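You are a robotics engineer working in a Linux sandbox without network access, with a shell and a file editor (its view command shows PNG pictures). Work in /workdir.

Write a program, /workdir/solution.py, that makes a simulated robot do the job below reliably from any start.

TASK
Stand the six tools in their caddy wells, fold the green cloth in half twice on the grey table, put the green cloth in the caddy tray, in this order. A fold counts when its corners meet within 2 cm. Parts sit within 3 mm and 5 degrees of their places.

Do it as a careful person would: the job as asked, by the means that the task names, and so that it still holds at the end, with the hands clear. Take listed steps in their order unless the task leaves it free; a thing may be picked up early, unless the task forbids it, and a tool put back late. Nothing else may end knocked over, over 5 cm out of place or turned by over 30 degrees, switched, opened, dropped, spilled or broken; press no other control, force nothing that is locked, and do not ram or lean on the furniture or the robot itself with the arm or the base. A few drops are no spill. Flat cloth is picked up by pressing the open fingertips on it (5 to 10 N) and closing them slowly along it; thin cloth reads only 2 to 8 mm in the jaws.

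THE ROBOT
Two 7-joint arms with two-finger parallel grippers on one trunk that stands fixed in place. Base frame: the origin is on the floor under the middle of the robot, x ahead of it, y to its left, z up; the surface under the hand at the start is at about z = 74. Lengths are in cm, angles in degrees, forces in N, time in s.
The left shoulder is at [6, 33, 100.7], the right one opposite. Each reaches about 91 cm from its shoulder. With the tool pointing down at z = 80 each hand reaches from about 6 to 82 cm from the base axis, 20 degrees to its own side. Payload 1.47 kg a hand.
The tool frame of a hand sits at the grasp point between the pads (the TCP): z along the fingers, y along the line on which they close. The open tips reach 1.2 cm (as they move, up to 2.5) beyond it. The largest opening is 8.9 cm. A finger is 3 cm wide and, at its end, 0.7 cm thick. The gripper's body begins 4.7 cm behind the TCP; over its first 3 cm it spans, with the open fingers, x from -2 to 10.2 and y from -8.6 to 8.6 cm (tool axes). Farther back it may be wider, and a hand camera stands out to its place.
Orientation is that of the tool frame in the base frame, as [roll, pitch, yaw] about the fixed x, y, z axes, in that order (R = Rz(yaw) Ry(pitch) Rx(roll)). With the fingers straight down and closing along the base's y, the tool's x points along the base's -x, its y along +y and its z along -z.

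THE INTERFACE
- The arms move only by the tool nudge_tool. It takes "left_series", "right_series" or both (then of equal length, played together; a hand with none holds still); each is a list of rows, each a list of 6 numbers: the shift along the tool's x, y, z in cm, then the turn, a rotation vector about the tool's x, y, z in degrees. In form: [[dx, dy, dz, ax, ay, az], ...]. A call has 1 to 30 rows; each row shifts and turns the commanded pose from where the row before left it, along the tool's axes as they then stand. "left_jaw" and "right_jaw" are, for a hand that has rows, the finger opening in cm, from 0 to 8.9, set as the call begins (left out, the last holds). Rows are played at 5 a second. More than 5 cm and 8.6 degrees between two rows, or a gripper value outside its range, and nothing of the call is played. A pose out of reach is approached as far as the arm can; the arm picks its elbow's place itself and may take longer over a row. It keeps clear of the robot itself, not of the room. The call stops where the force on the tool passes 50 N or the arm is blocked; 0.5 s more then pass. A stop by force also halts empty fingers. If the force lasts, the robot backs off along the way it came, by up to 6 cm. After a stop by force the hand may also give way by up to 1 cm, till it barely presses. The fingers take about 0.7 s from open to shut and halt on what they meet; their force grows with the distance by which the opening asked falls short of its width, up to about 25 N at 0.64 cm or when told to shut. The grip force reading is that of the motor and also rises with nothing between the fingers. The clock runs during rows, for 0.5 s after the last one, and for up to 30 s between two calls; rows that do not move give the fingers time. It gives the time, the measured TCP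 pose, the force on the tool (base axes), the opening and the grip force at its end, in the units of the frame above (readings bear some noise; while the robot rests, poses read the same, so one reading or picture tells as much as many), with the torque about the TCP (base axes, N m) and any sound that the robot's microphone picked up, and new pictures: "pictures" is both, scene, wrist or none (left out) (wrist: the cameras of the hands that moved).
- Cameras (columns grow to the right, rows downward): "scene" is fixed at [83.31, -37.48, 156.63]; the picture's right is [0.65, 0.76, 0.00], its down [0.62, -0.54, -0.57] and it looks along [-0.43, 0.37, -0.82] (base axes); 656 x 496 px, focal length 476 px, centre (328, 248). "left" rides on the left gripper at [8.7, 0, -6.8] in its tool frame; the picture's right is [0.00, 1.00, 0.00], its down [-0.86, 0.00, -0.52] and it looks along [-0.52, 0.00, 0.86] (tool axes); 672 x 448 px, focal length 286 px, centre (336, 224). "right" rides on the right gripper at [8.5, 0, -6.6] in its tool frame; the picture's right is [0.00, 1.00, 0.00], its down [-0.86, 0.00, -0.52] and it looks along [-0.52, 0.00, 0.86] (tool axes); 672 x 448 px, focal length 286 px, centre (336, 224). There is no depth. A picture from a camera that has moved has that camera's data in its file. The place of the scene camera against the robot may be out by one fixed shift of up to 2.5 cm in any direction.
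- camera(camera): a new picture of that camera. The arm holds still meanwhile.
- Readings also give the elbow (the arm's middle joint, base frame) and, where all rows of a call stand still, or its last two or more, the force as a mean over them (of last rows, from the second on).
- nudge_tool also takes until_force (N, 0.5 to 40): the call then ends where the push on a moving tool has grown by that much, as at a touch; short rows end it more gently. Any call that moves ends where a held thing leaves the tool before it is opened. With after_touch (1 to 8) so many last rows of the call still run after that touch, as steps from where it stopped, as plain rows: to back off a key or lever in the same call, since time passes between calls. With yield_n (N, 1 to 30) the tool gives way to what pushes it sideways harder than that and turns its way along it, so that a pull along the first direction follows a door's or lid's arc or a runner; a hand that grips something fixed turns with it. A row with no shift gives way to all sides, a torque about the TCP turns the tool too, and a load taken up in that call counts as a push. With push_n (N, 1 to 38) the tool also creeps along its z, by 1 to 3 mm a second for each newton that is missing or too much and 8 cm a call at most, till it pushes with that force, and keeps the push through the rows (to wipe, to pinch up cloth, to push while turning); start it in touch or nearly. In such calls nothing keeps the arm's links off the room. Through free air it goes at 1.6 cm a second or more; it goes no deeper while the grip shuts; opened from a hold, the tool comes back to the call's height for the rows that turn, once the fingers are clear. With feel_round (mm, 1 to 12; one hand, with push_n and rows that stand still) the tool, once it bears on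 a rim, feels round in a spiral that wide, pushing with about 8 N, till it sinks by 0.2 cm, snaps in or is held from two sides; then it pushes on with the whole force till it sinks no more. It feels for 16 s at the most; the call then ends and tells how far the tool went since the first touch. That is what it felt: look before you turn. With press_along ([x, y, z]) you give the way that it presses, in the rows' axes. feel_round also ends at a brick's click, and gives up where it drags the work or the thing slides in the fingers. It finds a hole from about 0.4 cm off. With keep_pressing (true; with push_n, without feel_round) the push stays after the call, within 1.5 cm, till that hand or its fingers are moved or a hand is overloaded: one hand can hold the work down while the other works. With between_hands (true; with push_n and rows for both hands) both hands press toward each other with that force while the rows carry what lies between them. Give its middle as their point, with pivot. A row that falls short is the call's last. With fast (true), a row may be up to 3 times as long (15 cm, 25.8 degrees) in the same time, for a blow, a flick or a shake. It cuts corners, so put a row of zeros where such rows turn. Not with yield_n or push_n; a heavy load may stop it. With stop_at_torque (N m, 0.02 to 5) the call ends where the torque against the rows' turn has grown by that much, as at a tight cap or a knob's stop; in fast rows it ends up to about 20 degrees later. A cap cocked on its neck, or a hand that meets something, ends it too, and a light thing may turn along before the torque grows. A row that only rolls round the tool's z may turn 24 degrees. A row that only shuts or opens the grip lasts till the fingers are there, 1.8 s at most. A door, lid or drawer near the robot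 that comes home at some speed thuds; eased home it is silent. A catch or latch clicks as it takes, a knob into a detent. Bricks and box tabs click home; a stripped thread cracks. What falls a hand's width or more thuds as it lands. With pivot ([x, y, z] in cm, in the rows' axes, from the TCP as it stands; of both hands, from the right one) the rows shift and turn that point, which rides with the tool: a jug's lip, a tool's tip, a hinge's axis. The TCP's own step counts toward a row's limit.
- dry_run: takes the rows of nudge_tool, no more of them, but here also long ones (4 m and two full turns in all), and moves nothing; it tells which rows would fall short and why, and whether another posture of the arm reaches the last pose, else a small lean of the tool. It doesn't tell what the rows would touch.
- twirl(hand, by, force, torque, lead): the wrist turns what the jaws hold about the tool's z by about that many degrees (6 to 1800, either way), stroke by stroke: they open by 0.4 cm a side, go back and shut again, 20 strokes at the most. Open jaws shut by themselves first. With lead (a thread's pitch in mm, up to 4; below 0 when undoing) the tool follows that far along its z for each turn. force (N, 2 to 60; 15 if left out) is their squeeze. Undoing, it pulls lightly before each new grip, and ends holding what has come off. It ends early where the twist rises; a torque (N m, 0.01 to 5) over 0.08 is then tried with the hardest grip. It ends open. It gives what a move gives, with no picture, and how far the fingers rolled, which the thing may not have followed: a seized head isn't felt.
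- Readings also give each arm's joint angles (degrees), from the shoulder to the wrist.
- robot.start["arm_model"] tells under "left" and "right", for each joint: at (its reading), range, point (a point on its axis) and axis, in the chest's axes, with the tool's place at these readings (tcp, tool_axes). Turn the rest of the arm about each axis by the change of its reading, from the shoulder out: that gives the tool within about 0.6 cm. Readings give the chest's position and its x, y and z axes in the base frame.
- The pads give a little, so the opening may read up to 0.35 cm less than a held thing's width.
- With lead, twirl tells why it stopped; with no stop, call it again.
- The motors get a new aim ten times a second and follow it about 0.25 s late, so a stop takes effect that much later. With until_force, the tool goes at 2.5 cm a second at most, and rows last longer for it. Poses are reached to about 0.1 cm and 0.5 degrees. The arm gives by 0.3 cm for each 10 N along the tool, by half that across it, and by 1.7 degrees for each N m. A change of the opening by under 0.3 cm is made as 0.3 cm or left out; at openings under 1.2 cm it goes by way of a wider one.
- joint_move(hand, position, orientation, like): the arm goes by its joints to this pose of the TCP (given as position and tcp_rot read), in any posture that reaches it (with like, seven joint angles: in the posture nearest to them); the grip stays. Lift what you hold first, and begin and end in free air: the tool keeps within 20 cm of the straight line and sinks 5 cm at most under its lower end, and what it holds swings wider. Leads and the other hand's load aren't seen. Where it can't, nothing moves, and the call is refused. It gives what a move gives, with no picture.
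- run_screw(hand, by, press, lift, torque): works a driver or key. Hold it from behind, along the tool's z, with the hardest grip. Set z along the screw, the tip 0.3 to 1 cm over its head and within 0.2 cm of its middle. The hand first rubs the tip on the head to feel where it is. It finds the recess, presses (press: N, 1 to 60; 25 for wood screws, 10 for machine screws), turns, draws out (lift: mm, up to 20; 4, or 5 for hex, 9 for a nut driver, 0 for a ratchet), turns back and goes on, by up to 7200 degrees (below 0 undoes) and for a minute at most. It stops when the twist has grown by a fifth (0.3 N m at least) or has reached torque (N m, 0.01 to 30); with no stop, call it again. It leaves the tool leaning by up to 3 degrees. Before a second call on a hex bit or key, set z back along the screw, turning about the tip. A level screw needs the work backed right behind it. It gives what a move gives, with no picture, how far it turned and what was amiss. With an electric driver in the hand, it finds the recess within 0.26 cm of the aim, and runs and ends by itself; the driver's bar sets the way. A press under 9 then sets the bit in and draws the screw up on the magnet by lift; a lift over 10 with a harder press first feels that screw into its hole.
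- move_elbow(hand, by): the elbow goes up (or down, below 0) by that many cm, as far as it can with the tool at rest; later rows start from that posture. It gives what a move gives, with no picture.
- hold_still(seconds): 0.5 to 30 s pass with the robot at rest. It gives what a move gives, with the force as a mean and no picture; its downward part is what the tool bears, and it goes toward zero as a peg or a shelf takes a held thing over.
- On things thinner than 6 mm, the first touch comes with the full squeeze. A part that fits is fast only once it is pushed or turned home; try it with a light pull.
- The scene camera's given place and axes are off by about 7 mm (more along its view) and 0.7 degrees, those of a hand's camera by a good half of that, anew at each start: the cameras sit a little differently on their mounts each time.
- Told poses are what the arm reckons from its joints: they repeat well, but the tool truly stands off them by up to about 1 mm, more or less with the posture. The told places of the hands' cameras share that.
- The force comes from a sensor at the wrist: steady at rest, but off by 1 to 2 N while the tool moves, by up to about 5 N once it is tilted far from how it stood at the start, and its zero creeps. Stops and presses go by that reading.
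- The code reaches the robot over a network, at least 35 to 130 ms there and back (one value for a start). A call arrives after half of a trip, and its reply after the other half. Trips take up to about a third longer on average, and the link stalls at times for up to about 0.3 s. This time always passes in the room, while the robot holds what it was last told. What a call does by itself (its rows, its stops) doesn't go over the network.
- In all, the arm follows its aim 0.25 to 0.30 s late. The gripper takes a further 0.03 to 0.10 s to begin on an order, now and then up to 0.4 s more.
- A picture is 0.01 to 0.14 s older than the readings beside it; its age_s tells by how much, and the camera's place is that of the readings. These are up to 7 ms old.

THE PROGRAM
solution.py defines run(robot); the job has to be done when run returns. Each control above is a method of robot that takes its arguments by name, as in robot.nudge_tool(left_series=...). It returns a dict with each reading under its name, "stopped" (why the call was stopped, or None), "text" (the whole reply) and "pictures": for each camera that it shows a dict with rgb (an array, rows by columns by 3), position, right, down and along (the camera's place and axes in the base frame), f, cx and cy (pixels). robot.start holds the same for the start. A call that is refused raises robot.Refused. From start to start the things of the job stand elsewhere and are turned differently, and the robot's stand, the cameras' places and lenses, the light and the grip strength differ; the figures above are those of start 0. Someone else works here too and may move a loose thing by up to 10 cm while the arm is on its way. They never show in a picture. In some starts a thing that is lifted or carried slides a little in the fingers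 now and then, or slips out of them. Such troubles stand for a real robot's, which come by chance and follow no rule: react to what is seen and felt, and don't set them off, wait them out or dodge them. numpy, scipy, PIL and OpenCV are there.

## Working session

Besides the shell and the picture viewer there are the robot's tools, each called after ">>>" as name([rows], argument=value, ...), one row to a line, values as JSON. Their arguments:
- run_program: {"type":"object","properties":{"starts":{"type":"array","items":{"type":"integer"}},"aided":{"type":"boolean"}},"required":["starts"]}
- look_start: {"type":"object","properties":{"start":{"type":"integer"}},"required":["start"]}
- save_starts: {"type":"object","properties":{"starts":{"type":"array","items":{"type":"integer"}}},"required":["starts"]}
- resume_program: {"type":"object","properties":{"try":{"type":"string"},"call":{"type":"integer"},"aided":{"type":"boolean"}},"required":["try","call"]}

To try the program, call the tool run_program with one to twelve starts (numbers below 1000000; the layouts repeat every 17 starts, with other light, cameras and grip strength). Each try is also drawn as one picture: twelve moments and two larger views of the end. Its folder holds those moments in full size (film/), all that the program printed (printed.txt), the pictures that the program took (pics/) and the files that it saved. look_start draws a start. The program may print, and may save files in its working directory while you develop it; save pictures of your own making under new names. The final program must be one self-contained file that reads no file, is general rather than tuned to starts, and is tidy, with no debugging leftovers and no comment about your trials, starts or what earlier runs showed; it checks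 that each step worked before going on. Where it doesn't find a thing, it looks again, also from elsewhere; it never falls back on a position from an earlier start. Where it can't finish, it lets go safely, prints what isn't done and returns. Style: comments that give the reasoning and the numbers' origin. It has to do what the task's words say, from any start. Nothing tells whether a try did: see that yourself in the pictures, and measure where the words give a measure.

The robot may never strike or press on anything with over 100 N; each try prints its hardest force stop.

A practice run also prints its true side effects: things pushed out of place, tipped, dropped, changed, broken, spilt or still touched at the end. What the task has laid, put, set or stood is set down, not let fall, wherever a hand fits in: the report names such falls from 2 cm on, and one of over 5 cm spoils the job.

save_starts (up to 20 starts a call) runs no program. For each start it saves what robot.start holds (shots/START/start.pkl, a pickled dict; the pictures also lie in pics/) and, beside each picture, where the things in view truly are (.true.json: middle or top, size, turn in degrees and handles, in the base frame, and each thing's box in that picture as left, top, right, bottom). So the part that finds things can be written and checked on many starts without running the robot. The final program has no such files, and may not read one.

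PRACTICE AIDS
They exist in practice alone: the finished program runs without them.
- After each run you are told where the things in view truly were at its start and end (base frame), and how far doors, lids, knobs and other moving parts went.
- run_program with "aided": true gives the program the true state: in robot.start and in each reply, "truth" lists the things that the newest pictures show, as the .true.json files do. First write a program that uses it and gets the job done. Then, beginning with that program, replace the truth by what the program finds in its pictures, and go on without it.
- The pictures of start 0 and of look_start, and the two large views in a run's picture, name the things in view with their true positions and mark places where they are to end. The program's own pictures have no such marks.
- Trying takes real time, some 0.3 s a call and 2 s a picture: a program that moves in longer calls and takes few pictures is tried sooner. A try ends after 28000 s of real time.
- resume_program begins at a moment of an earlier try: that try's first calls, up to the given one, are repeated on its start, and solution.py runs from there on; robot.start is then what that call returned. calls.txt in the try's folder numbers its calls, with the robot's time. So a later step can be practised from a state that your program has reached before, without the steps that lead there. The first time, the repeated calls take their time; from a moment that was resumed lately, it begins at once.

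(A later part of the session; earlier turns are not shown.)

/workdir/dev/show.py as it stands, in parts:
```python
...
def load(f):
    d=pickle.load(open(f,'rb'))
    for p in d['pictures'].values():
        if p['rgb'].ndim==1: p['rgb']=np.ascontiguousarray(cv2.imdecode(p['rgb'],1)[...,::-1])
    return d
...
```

```bash
cd /workdir; cat dev/t_tool.py dev/lib.py dev/logger.py dev/p6.py dev/t_cad.py dev/show.py; cat src/cloth_see.py; cat dev/p5.py; cat dev/p4.py
```

```text
from lib import *
exec(src('motion','view','caddy','tool_see'))
np.set_printoptions(precision=2,suppress=True,linewidth=200)
cal=pickle.load(open('viz/cal008.pkl','rb'))
data=[]
for (r,hand),(m,pl) in cal.items():
    if hand!='left': continue
    T={t['name']:t for t in load(f'{r}/r005.pkl')['truth']+load(f'{r}/r001.pkl')['truth']}
    data.append((r,T,[View(load(f'{r}/r{n:03d}.pkl')['pictures'][hand],m) for n in range(1,13)]))
order=['putty pot', 'lens fluid bottle', 'air blower', 'red lens brush', 'screen spray', 'swab tube']
if __name__=='__main__':
  for tool in the_tools():
    H=[];E=[]
    for r,T,views in data:
        foot=np.r_[T[tool.name]['centre'][:2],FLOOR]; v=views[6+order.index(tool.name)]
        m=cv2.erode(tool.draw(v,foot,UP,np.zeros(2),v.size),np.ones((3,3)))>0.99
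        hsv=cv2.cvtColor(v.rgb.astype(np.float32),cv2.COLOR_RGB2HSV)[m]
        H.append(np.r_[np.percentile(wrap(hsv[:,0]-tool.hue),[10,50,90]),np.percentile(hsv[:,1]*hsv[:,2]/(hsv[:,2]+.05),[15,50,90]),np.percentile(hsv[:,2],[10,90])])
        row=[]
        for vs in ([v],views[4:6],views[:1]):
            Ls=[Likeness(tool,w,tool.colour_map(w),foot,UP,1.0) for w in vs]
            x,s=climb(lambda p:np.mean([L(np.r_[p,FLOOR],UP) for L in Ls]),foot[:2]+0.3,[.3,.3])
            a=unit(foot[:2]-vs[0].origin[:2]); row+=[(x-foot[:2])@a,(x-foot[:2])@across(a),s]
        E.append(row)
    H=np.array(H);E=np.array(E); print(tool.name,'\n  min',H.min(0),'\n  max',H.max(0),'\n  err mean',E.mean(0),'sd',E.std(0),'min',E.min(0)[2::3])
import sys, glob, json, pickle, time
sys.path.insert(0,'dev')
from show import load, grid
def src(*names): return ''.join(open(f'src/{n}.py').read() for n in names)
def truth(d,name):
    for t in d.get('truth') or []:
        if t['name']==name: return t

import time as _time, pickle as _pickle
np.set_printoptions(precision=2, suppress=True, linewidth=200)
_logf = open('log.txt', 'w', buffering=1)
def log(*a): print(*a, file=_logf)
class Logged:
    """development only: logs every call, keeps the pictures"""
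    def __init__(s, robot):
        s._r = robot; s.start = robot.start; s.Refused = robot.Refused; s.n = 0; s.tr = robot.start.get('truth', []); s.last = robot.start
        s.t0 = _time.time()
    def truth(s, name):
        for t in s.tr:
            if t['name'] == name: return t
    def __getattr__(s, name):
        def f(**a):
            t = _time.time()
            r = getattr(s._r, name)(**a)
            s.n += 1
            if 'truth' in r: s.tr = r['truth']
            if 'left_position' in r: s.last = r
            hs = [h for h in ('left', 'right') if h + '_series' in a or a.get('hand') == h]
            o = ' '.join('%s=%s' % (k, v) for k, v in a.items() if not k.endswith('series') and k != 'pictures')
            st = (r.get('stopped') or '')
            st = 'TOUCH' if 'as much as was asked' in st else st[:90]
            log('  #%d %s w%.0f t%s %s %s' % (s.n, name[:5], _time.time() - s.t0, r.get('time_s'), o, st),
                  *['| %s %s %s F%s g%s %s j7 %s' % (h[0], np.round(Arms.pose(type('A', (Arms,), {'reading': r, '__init__': lambda s: None})(), h), 2).tolist(), len(a.get(h + '_series', [])), r.get(h + '_force'), r.get(h + '_finger_gap'), r.get(h + '_grip_force'), r[h + '_joint angles'][6]) for h in hs if h + '_position' in r])
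            known = ('left_', 'right_', 'chest', 'time_s', 'left joints', 'right joints', 'stopped in', 'stops so far')
            for l in r['text'].split('\n'):
                if not l.startswith(known) and l != 'taken': log('      >', l[:260])
            if r.get('pictures'):
                d = {k: v for k, v in s.last.items() if k not in ('pictures', 'text')}
                d['truth'] = s.tr
                d['pictures'] = {c: {**p, 'rgb': cv2.imencode('.png', np.ascontiguousarray(p['rgb'][..., ::-1]))[1]} for c, p in r['pictures'].items()}
                _pickle.dump(d, open('r%03d.pkl' % s.n, 'wb'))
                c = s.truth('green cloth')
                if c: log('      cloth', c.get('own_corners'), c.get('lies_open'), c.get('top_z'))
            return r
        return f

TABLE = 74.0
TOOLS = ['putty pot', 'lens fluid bottle', 'air blower', 'red lens brush', 'screen spray', 'swab tube']
def aimed(hand, target, z, yaw, tilt=0.0, off=14.0):
    """tips at height z, target seen `off` degrees from the tool's axis"""
    back = towards(yaw)   # from the camera toward the fingers
    p = pose((0, 0), z, yaw, -tilt * back)
    for _ in range(2):
        R = axes(p); cam = R @ [8.6, 0, -6.7 - TIP]; ray = R @ [-np.sin(np.radians(off)), 0, np.cos(np.radians(off))]
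        p[:2] = np.array(target[:2]) - cam[:2] - ray[:2] * (target[2] - z - cam[2]) / ray[2]
    return p
def run(robot):
    R = Logged(robot); A = Arms(R)
    T = {t['name']: t for t in robot.start['truth']}
    cad = T['cleaning caddy']; c = np.array(cad['centre'][:2]); w = across(towards(cad['yaw']))
    print(c, cad['yaw'])
    A.move(right=pose((35, -45), 105, -180), left=aimed('left', (42, 7, 76), 108, 180, 14), look=True)
    block = np.r_[c + 9.5 * w, 76.4]
    arm = heading(c - SHOULDER['left'][:2])
    for k, z in ((70, 92), (180, 97), (290, 92)):
        A.move(left=aimed('left', block, z, arm + k), look=True)
    A.move(left=aimed('left', np.r_[c - 5 * w, 78], 95, arm + 200, 0, 20), look=True)
    A.move(left=aimed('left', np.r_[c - 5 * w, 78], 95, arm + 110, 0, 20), look=True)
    for n in TOOLS:
        t = R.truth(n) or T[n]
        A.move(left=pose(t['centre'], 87.5, arm + 110), look=True)
    A.move(left=pose((30, 45), 105, 120))
    arm = heading(c - SHOULDER['right'][:2])
    for k, z in ((70, 92), (180, 97), (290, 92)):
        A.move(right=aimed('right', block, z, arm - k), look=True)
from lib import *
exec(src('motion','view','caddy'))
np.set_printoptions(precision=2,suppress=True,linewidth=200)
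cal={}
for r in sorted(glob.glob('runs/008_*')):
    d=load(f'{r}/r001.pkl'); t=truth(d,'cleaning caddy'); c=np.r_[t['centre'][:2],t['yaw']]
    t0=time.time(); s,cad=spot_caddy(View(d['pictures']['left'])); e=cad.place-c; e[2]=wrap(e[2])
    print(r[9:],'spot %.2f'%s,e,'%.1fs'%(time.time()-t0))
    for hand,ns in (('left',(1,2,3,4,6,7)),('right',(14,15,16))):
        views=[View(load(f'{r}/r{n:03d}.pkl')['pictures'][hand]) for n in ns]; E=[]; info=[]
        for v in views:
            s,c1=spot_caddy(v,cad); c1,ed,sh=trace_caddy(v,c1,np.zeros(6),2.0); E.append(ed); info.append('%.2f/%.2f'%(s,sh))
        c2,m,sh=fit_caddy(views,E,cad,np.zeros(6),2.0); e=c2.place-c; e[2]=wrap(e[2])
        print('   ',hand[0],e,m,'%.2f'%sh,*info,'%.1fs'%(time.time()-t0)); cal[r,hand]=(m,c2.place)
pickle.dump(cal,open('viz/cal008.pkl','wb'))
import sys, pickle, glob, cv2, numpy as np
def load(f):
    d=pickle.load(open(f,'rb'))
    for p in d['pictures'].values():
        if p['rgb'].ndim==1: p['rgb']=np.ascontiguousarray(cv2.imdecode(p['rgb'],1)[...,::-1])
    return d
def grid(ims,cols,scale,out):
    h=max(i.shape[0] for i in ims); w=max(i.shape[1] for i in ims)
    rows=(len(ims)+cols-1)//cols
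    S=np.zeros((rows*h,cols*w,3),np.uint8)
    for k,i in enumerate(ims): S[k//cols*h:k//cols*h+i.shape[0],k%cols*w:k%cols*w+i.shape[1]]=i
    cv2.imwrite(out,cv2.resize(S,None,fx=scale,fy=scale,interpolation=cv2.INTER_AREA if scale<1 else cv2.INTER_CUBIC))
if __name__=='__main__':
    # show.py cols scale run[:n,n,..[:cams]] ...
    cols,scale=int(sys.argv[1]),float(sys.argv[2]); ims=[]
    for a in sys.argv[3:]:
        parts=a.split(':')+['','']
        run=glob.glob('runs/'+parts[0])[0]
        fs=sorted(glob.glob(run+'/r[0-9]*.pkl'))
        if parts[1]:
            sel=set()
            for t in parts[1].split(','):
                lo,_,hi=t.partition('-'); sel|=set(range(int(lo),int(hi or lo)+1))
            fs=[f for f in fs if int(f[-7:-4]) in sel]
        for f in fs:
            for c,p in load(f)['pictures'].items():
                if parts[2] and c[0] not in parts[2]: continue
                i=np.ascontiguousarray(p['rgb'][:448,:,::-1]); cv2.putText(i,run.split('/')[-1]+' '+f[-7:-4]+c[0],(5,24),0,0.8,(0,255,255),2); ims.append(i)
    grid(ims,cols,scale,'viz/a.png'); print(len(ims))


# ---------------------------------------------------------------------------
# Seeing the cloth
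# ---------------------------------------------------------------------------

SPACING = 0.1  # cm between the points of an outline


def greenness(view):
    """About 0.33 on the cloth, 0.17 where it shines, and near 0 on grey and on teal."""
    r, g, b = cv2.split(cv2.GaussianBlur(view.rgb, (0, 0), 0.8))
    return (g - np.maximum(r, b)) / (g + 0.12)


def fit_line(points):
    middle = points.mean(axis=0)
    direction = np.linalg.svd(points - middle, full_matrices=False)[2][0]
    return middle, direction * np.sign(direction @ (points[-1] - points[0]))


def crossing(a, u, b, v):
    return a + u * ((b - a) @ across(v)) / (u @ across(v))


class Corner:
    """A jutting point of the cloth's outline, with the two edges that run from it."""

    def __init__(self, outline, index):
        steps = np.arange(int(36 / SPACING))
        count = len(outline.points)
        lines, self.lengths, wobble = [], [], 0.0
        for way in (1, -1):
            arm = outline.points[(index + way * steps) % count]
            seen = outline.seen[(index + way * steps) % count]
            middle, direction = fit_line(arm[4:26])
            wobble = max(wobble, np.std((arm[4:26] - middle) @ across(direction)))
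            lines.append((middle, direction))
            self.lengths.append(self._straight_length(arm, seen))
        self.edges = [direction for _, direction in lines]
        self.angle = np.degrees(np.arccos(np.clip(self.edges[0] @ self.edges[1], -1, 1)))
        self.inward = unit(self.edges[0] + self.edges[1])
        self.point = outline.points[index]
        meeting = crossing(*lines[0], *lines[1]) if 25 < self.angle < 150 else self.point
        blunt = dist(meeting, self.point)
        if blunt < 0.5:
            self.point = meeting
        # A corner of the cloth itself that lies flat is square, sharp and straight-edged;
        # what a fold makes of the outline seldom is all three. Under 1 is a sure one.
        self.doubt = np.linalg.norm([(self.angle - 90) / 9, blunt / 0.55, wobble / 0.06])

    @staticmethod
    def _straight_length(arm, seen):
        """How far the outline runs on without a bend."""
        end = 10
        while end + 5 < len(arm) and seen[end:end + 5].all():
            chord = arm[end + 5] - arm[3]
            if np.abs((arm[3:end + 5] - arm[3]) @ across(unit(chord))).max() > 0.12 + 0.028 * np.linalg.norm(chord):
                break
            end += 5
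        return dist(arm[end], arm[0])


class Outline:
    """The edge of the largest green patch in a view, as it lies on the level z."""

    def __init__(self, view, z):
        self.view, self.z = view, z
        self.green = greenness(view)
        fine = cv2.resize(self.green, None, fx=3, fy=3, interpolation=cv2.INTER_LINEAR) > 0.14
        contours = cv2.findContours(fine.astype(np.uint8), cv2.RETR_EXTERNAL, cv2.CHAIN_APPROX_NONE)[0]
        self.area, self.corners, self.whole = 0.0, [], False
        if not contours or max(map(cv2.contourArea, contours)) < 9 * 300:
            return
        points = view.on_plane((max(contours, key=cv2.contourArea)[:, 0] - 1) / 3, z)
        points = ndimage.gaussian_filter1d(points, 2.0, axis=0, mode="wrap")
        run = np.r_[0, np.cumsum(np.linalg.norm(np.diff(points, axis=0), axis=1))]
        self.points = np.column_stack([np.interp(np.arange(0, run[-1], SPACING), run, c) for c in points.T])
        x, y = self.points.T
        self.area = (x @ np.roll(y, -1) - y @ np.roll(x, -1)) / 2
        if self.area < 0:
            self.points, self.area = self.points[::-1], -self.area
        self.middle = self.points.mean(axis=0)

        # The edge isn't the cloth's own at the picture's border or beside the black fingers.
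        pixels = view.pixels(np.c_[self.points, np.full(len(self.points), z)])
        black = (cv2.blur(view.rgb.max(axis=2), (3, 3)) < 0.3) & (self.green < 0.1)
        black = cv2.morphologyEx(black.astype(np.uint8), cv2.MORPH_OPEN, np.ones((5, 5)))
        self.seen = view.inside(pixels) & (sample(cv2.dilate(black, np.ones((9, 9))), pixels) == 0)
        self.whole = self.seen.mean() > 0.99

        ahead = np.roll(self.points, -12, axis=0) - self.points
        behind = self.points - np.roll(self.points, 12, axis=0)
        bend = wrap(heading(ahead.T) - heading(behind.T))
        clear = ndimage.minimum_filter1d(self.seen, 31, mode="wrap")
        peaks = (bend == ndimage.maximum_filter1d(bend, 21, mode="wrap")) & (bend > 35) & clear
        self.corners = [Corner(self, i) for i in np.flatnonzero(peaks)]

    def covers(self, points):
        """For each point on the table, whether the cloth lies there."""
        points = np.asarray(points, float)
        places = np.concatenate([points, np.full(points.shape[:-1] + (1,), self.z)], axis=-1)
        return sample(self.green, self.view.pixels(places)) > 0.14

    def corner_near(self, point, within):
        near = [c for c in self.corners if dist(c.point, point) < within]
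        return min(near, key=lambda c: dist(c.point, point) + 0.3 * c.doubt, default=None)

TABLE = 74.0
class X:
    def __init__(s, robot):
        s.R = Logged(robot); s.A = Arms(s.R)
    def go(s, **k):
        ok = s.A.move(**k)
        if not ok and 'until_force' not in k: raise GiveUp(s.A.reading['stopped'])
    def tc(s): return np.array(s.R.truth('green cloth')['own_corners'])
    def look(s, xy, park=False):
        A = s.A; r = A.pose('right')
        k = dict(right=[at_height(r, max(r[2], 88)), pose(np.array(xy) + [-2, 0], 98, -180, (20, 0))])
        if park:
            l = A.pose('left'); k['left'] = [at_height(l, max(l[2], 92)), pose((32, 0), 102, 60)]
        s.go(**k, jaw=OPEN, look=True)
        C = s.tc(); print('corners', C.tolist(), 'top', s.R.truth('green cloth')['top_z'], 'call', s.R.n)
    def pinch(s, P, opening, force=6):
        A = s.A
        s.go(**{h: [in_reach(h, at_height(p, 90)), in_reach(h, at_height(p, TABLE + 1.5))] for h, p in P.items()}, jaw=opening, look=True)
        s.go(**{h: in_reach(h, at_height(p, TABLE - 0.5)) for h, p in P.items()}, step=0.45, until_force=3)
        A.stay(list(P), 2, push_n=force)
        A.stay(list(P), 1, jaw=0, push_n=force)
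        s.go(**{h: at_height(A.pose(h), TABLE + 1.5) for h in P}, step=1)
        A.stay(list(P), 1, jaw=0, pictures='both')
    def lay(s, ends, way, hang, drag, lean=20, low=0.8):
        """ends: hand -> xy where the held line ends up; way: direction of travel"""
        A = s.A; W = {}; W0 = {}
        for h, xy in ends.items():
            p = A.pose(h); yaw = p[3]
            start = xy - way * (hang + drag)
            W0[h] = [in_reach(h, at_height(p, TABLE + hang + 3)), in_reach(h, pose(start, TABLE + hang + 3, yaw))]
            W[h] = [in_reach(h, pose(start + way * 2, TABLE + hang, yaw)), in_reach(h, pose(start + way * 9, TABLE + hang - 3, yaw)),
                    in_reach(h, pose(xy - 2 * way, TABLE + low + 1, yaw, -way * lean)), in_reach(h, pose(xy, TABLE + low, yaw, -way * lean))]
        s.go(**W0, step=3, rest=2)
        A.stay(list(ends), 1, pictures='both')
        s.go(**W, step=2, look=True)
        A.stay(list(ends), 1, jaw=1.5, pictures='both')
        s.go(**{h: [pose(xy + 2.5 * way, TABLE + low, W[h][-1][3], W[h][-1][4:]), pose(xy + 4 * way, TABLE + low + 4, W[h][-1][3], W[h][-1][4:])] for h, xy in ends.items()}, step=1.5)

def run(robot):
    x = X(robot); A = x.A
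    C = x.tc()[:, :2]
    FL, FR, NL, NR = [C[np.argmax(C @ v)] for v in ([1, 1], [1, -1], [-1, 1], [-1, -1])]
    ul, ur = unit(NL - FL), unit(NR - FR)
    ML, MR = FL + 15.3 * ul, FR + 15.3 * ur
    e = unit(MR - ML)
    yaw = heading(e) + 180
    x.pinch({'left': pose(ML + 1.2 * e, 0, yaw), 'right': pose(MR - 1.2 * e, 0, yaw - 360)}, 3)
    l, r = A.pose('left'), A.pose('right'); d = dist(l[:2], r[:2]) - 0.2
    way = across(-e)
    x.lay({'left': np.array([30, -27.]), 'right': np.array([30, -27.]) + d * e}, way, 14.5, 8)
    x.look((38, -41), park=True)
    C = x.tc()[:, :2]
    L = C[C[:, 1] > -41].mean(0); R = C[C[:, 1] < -41].mean(0); e = unit(R - L); way = across(-e)
    mid = (L + R) / 2 + 7.6 * way
    x.pinch({'right': pose(mid, 0, heading(e) - 90)}, 3)
    x.lay({'right': mid + 10 * e}, e, 14.5, 8)
    x.look(mid + 2 * e)

TABLE = 74.0; CLOTH = 31.2
class Lost(Exception): pass
class X:
    def __init__(s, robot):
        s.R = Logged(robot); s.A = Arms(s.R)
        cad = s.R.truth('cleaning caddy'); u = towards(cad['yaw'])
        ys = [cad['centre'][1] + a * 10.3 * u[1] + b * 15.3 * across(u)[1] for a in (1, -1) for b in (1, -1)]
        s.yl = min(min(ys) - 8, -14); s.xn = s.R.truth('grey table')['top'][0] - 39.5 + 4
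        s.xn = max(s.xn, 26)
        log('work', s.yl, s.xn)
    def go(s, **k):
        if not s.A.move(**k) and 'until_force' not in k: raise Lost(s.A.reading['stopped'])
    def outline(s, h): return Outline(View(s.A.reading['pictures'][h]), TABLE + 0.1)
    def tc(s): return np.array(s.R.truth('green cloth')['own_corners'])
    def look(s, xy, park=False):
        A = s.A; r = A.pose('right')
        k = dict(right=[at_height(r, max(r[2], 88)), pose(np.array(xy) + [-3, 0], 112, -180, (20, 0))])
        if park:
            l = A.pose('left'); k['left'] = [at_height(l, max(l[2], 92)), pose((32, s.yl + 18), 102, 60)]
        s.go(**k, jaw=OPEN, look=True)
        return s.outline('right')
    def yaw_for(s, h, xy, closing, want):
        opts = [free_yaw(h, xy, closing + 90 + k) for k in (0, 180)]
        return min(opts, key=lambda o: abs(o[0] - want) + 10 * max(0, 50 - o[1]))[0]
    def pinch(s, plans, opening, force=6):
        """plans: hand -> (corner, plan(corner) -> (xy, closing heading), wanted yaw)"""
        A = s.A; P = {}
        for h, (c, plan, want) in plans.items():
            xy, closing = plan(c); P[h] = pose(xy, TABLE + 8, s.yaw_for(h, xy, closing, want))
        s.go(**{h: [at_height(in_reach(h, p), 92), in_reach(h, p)] for h, p in P.items()}, jaw=opening, look=True)
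        for h, (c, plan, want) in plans.items():
            c2 = s.outline(h).corner_near(c.point, 2.5)
            if c2 is None: log('NO CORNER close up', h, c.point); c2 = c
            log('corner', h, c.point, c2.point, round(c2.angle), np.round(c2.lengths, 1), round(c2.doubt, 2))
            xy, closing = plan(c2); P[h] = in_reach(h, pose(xy, TABLE + 1.2, s.yaw_for(h, xy, closing, P[h][3])))
        s.go(**P)
        s.go(**{h: at_height(p, TABLE - 0.5) for h, p in P.items()}, step=0.45, until_force=3)
        A.stay(list(P), 2, push_n=force)
        if not A.stay(list(P), 1, jaw=0, push_n=force): raise Lost('stop in pinch')
        s.go(**{h: at_height(A.pose(h), TABLE + 1.5) for h in P}, jaw=0, step=1, look=True)
        for h in P:
            if A.gap(h) < 0.08: raise Lost('missed ' + h)
    def tip(s, o, direction):
        return max(o.corners, key=lambda c: c.point @ direction)
    def kite(s, start, direction, length, z_end):
        A = s.A; r = A.pose('right'); yaw = r[3]
        s.go(right=[at_height(r, 92), pose(start, TABLE + 46, yaw)], rest=3)
        s.go(right=[pose(start, TABLE + 41, yaw), pose(start + length * direction, z_end, yaw)], step=3)
    def stretch_lay(s, hang, yaws, xa, xb, z_end, upto):
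        A = s.A; l, r = A.pose('left'), A.pose('right')
        d = np.clip(dist(l[:3], r[:3]) - 2, 19, upto - 6)
        yl = s.yl - 1.5
        s.go(left=[at_height(l, l[2] + 6), in_reach('left', pose((xa, yl), TABLE + hang + 4, yaws[0]))], right=[at_height(r, r[2] + 6), pose((xa, yl - d), TABLE + hang + 4, yaws[1])])
        s.go(right=pose((xa, yl - upto), TABLE + hang + 4, yaws[1]), step=0.5, until_force=2)
        d = dist(A.pose('left')[:3], A.pose('right')[:3]); log('STRETCH', d); print('stretch %.1f' % d)
        d -= 0.5
        ts = np.linspace(0, 1, 4)
        way = [(xa + (xb - xa) * t, TABLE + hang + (z_end - hang) * t) for t in ts]
        s.go(left=[in_reach('left', pose((x, yl), z, yaws[0])) for x, z in way], right=[pose((x, yl - d), z, yaws[1]) for x, z in way], step=3, look=True)
    def report(s, what, o):
        C = s.tc(); t = s.R.truth('green cloth')
        print(what, 'area %.0f' % o.area, 'open', t['lies_open'], 'top', t['top_z'], 'sides', np.round([dist(C[i], C[i - 1]) for i in range(4)], 1), 'diag', np.round([dist(C[0], C[2]), dist(C[1], C[3])], 1))
        log('==', what, s.R.n)

def on_tip(c, depth=2.3): return c.point + depth * c.inward, heading(c.inward)
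def on_edge(c):
    k = int(np.argmax(c.lengths)); u = c.edges[k]; n = across(u) * np.sign(across(u) @ c.inward)
    return c.point + np.clip(c.lengths[k] - 1.5, 5, 8) * u + 1.7 * n, heading(n)
def style_plan(style, edge):
    def plan(c):
        k = int(np.argmax([e @ edge for e in c.edges])); u, n = c.edges[k], c.edges[1 - k]
        if style == 0: return c.point + 2.0 * c.inward, heading(c.inward)
        if style == 1: return c.point + 1.5 * u + 1.2 * n, heading(n)
        if style == 2: return c.point + 1.5 * u + 2.2 * n, heading(n)
        if style == 3: return c.point + 1.2 * u + 1.5 * n, heading(u)
    return plan

def run(robot):
    x = X(robot); A = x.A
    var = int(round(robot.start['left_position'][0] * 100)) % 4
    print('style', var)
    try:
        mid = np.array(x.R.truth('green cloth')['centre'][:2])
        o = x.look(mid, park=True)
        x.pinch({'right': (x.tip(o, unit([-0.2, -1])), on_tip, -180)}, 4)
        far = np.array([x.xn + 30, x.yl - 30]); u = unit([-1, 0.3])
        x.kite(far, u, 30, TABLE + 8)
        x.go(right=at_height(A.pose('right'), TABLE + 2))
        A.stay(['right'], 1, jaw=4)
        o = x.look(far + 12 * u); x.report('kite', o)
        x.pinch({'right': (x.tip(o, -u), on_edge, -150)}, 4)
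        start = np.array([x.xn + 10, x.yl - 3]); u = unit([0.2, -1])
        x.kite(start, u, 33, TABLE + 10)
        x.go(left=in_reach('left', pose(start + [-4, -3], 94, 0)), look=True)
        o = x.outline('left')
        x.pinch({'left': (x.tip(o, -u), on_tip, 0)}, 4)
        x.stretch_lay(25, (A.pose('left')[3], A.pose('right')[3]), x.xn + 25, x.xn + 1, 2, 44)
        A.stay(['right'], 1, jaw=4)
        o = x.look((x.xn + 16, x.yl - 22)); x.report('triangle', o)
        c = x.tip(o, np.array([1, 0])); log('apex', c.point, c.doubt, c.lengths, dist(c.point, A.pose('left')[:2]))
        x.pinch({'right': (c, on_tip, -90)}, 3.5)
        r = A.pose('right')
        x.stretch_lay(30, (A.pose('left')[3] + 30, r[3] - 0), x.xn + 31, x.xn + 1, 1.2, 34)
        A.stay(HANDS, 1, jaw=3.5)
        o = x.look((x.xn + 16, x.yl - 16), park=True); x.report('laid', o)
        for k in range(2):
            cl, cr = x.tip(o, unit([-1, 1])), x.tip(o, unit([-1, -1]))
            if max(cl.doubt, cr.doubt) > 1.3 or abs(dist(cl.point, cr.point) - CLOTH) > 1.5:
                log('near corners unclean', cl.doubt, cr.doubt)
            e = unit(cr.point - cl.point)
            if k == 0:
                cl, cr = x.tip(o, unit([1, 1])), x.tip(o, unit([1, -1])); e = unit(cr.point - cl.point)
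                x.pinch({'left': (cl, style_plan(0, e), 45), 'right': (cr, style_plan(var, -e), -200)}, 3)
                ya = [A.pose(h)[3] for h in HANDS]
                x.stretch_lay(30, (ya[0] + 0, ya[1]), x.xn + 1, x.xn + 31, 1.0, 34)
            else:
                x.pinch({'left': (cl, style_plan(var, e), 70), 'right': (cr, style_plan(var, -e), -200)}, 3)
                ya = [A.pose(h)[3] for h in HANDS]
                x.stretch_lay(30, ya, x.xn + 31, x.xn + 1, 1.0, 34)
            A.stay(HANDS, 1, jaw=3)
            o = x.look((x.xn + 16, x.yl - 16), park=True); x.report('relaid', o)
    except Lost as e:
        print('LOST', e, 'at', x.R.n)
```

```bash
cd /workdir; python3 dev/show.py 3 0.8 '008_start0:1,2,5,6,7,9:left'; ls shots; cat shots/0/*left.true.json 2>/dev/null | head -c 2500
```

```text
6
0
1
10
11
12
13
14
15
16
2
3
4
5
6
7
8
9
```

View /workdir/viz/a.png

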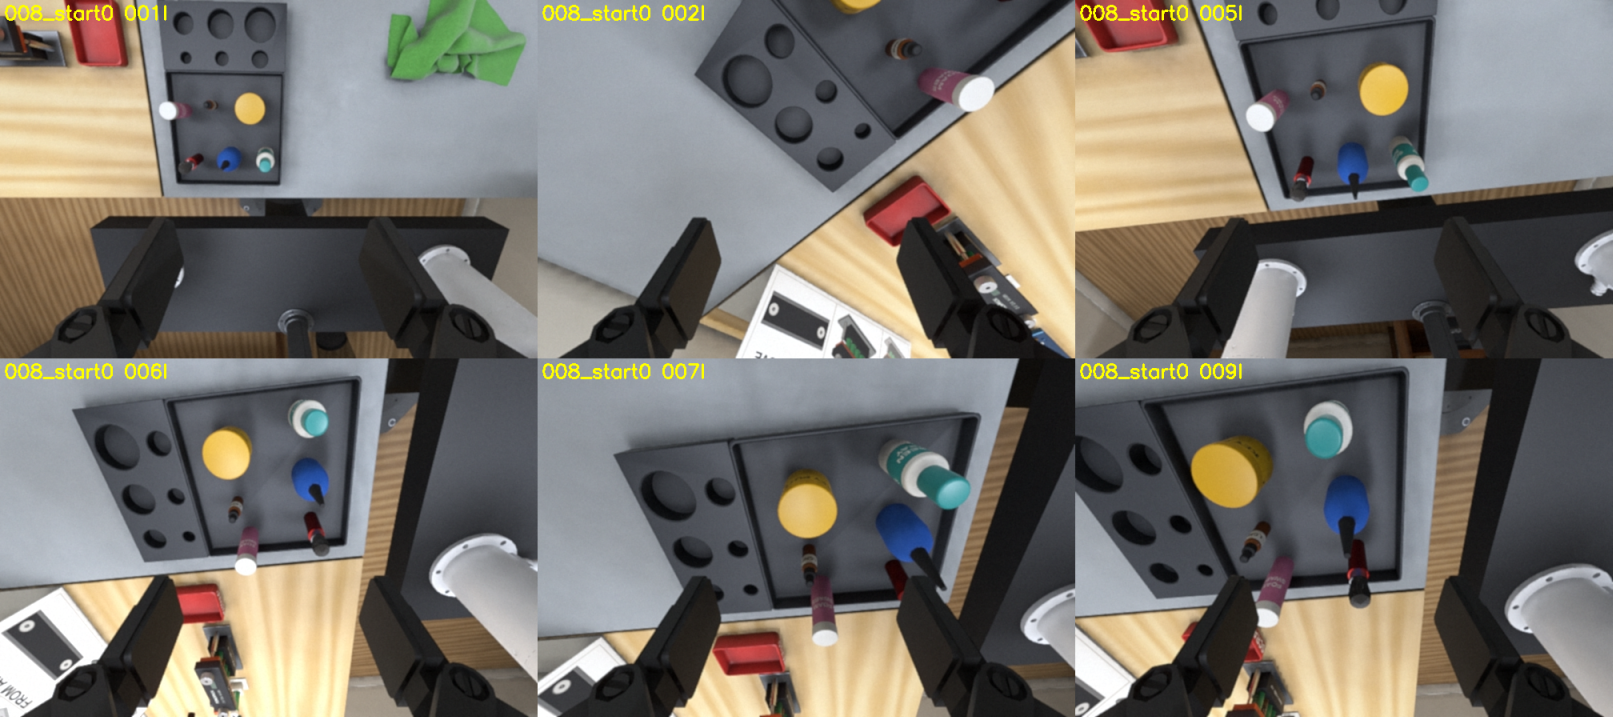

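```bash
cd /workdir; python3 -c "
import sys; sys.path.insert(0,'dev')
from lib import *
d=load('runs/008_start0/r001.pkl')
for t in d['truth']: print(t)
"
```

```text
{'name': 'putty pot', 'centre': [41.5, 10.2, 76.9], 'size': [5.0, 5.0, 5.0], 'yaw': -91.0, 'tilt': 0, 'foot_top_z': [74.4, 79.4]}
{'name': 'lens fluid bottle', 'centre': [42.1, 17.2, 77.4], 'size': [1.6, 1.6, 6.1], 'yaw': -91.0, 'tilt': 0, 'foot_top_z': [74.4, 80.5]}
{'name': 'air blower', 'centre': [32.6, 14.3, 79.8], 'size': [4.0, 4.0, 10.8], 'yaw': -91.0, 'tilt': 0, 'foot_top_z': [74.4, 85.2]}
{'name': 'red lens brush', 'centre': [32.2, 20.8, 78.8], 'size': [2.0, 2.0, 8.9], 'yaw': -91.0, 'tilt': 0, 'foot_top_z': [74.4, 83.3]}
{'name': 'screen spray', 'centre': [33.0, 7.6, 79.5], 'size': [3.0, 3.0, 10.2], 'yaw': -91.0, 'tilt': 0, 'foot_top_z': [74.4, 84.6]}
{'name': 'swab tube', 'centre': [41.2, 22.5, 78.5], 'size': [2.6, 2.6, 8.2], 'yaw': -91.0, 'tilt': 0, 'foot_top_z': [74.4, 82.6]}
{'name': 'green cloth', 'centre': [52.0, -23.1, 75.6], 'corners': [[45.6, -36.6, 74.1], [53.1, -36.5, 75.0], [56.9, -13.6, 74.1], [46.9, -14.2, 75.4]], 'top_z': 79.2, 'own_corners': [[56.9, -13.6, 74.1], [49.6, -18.9, 74.1], [45.6, -36.6, 74.1], [61.5, -19.9, 74.1]], 'lies_open': 0.27}
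{'name': 'grey table', 'top': [63.5, -37.2, 74.0], 'size': [131.6, 79.0], 'yaw': -90.0}
{'name': 'caddy tray', 'top': [37.4, 14.8, 74.4], 'size': [19.8, 19.8], 'yaw': -91.0}
{'name': 'cleaning caddy', 'centre': [42.4, 14.7, 75.2], 'size': [20.6, 30.6, 2.4], 'yaw': -91.0, 'tilt': 0, 'foot_top_z': [74.0, 76.4]}
```

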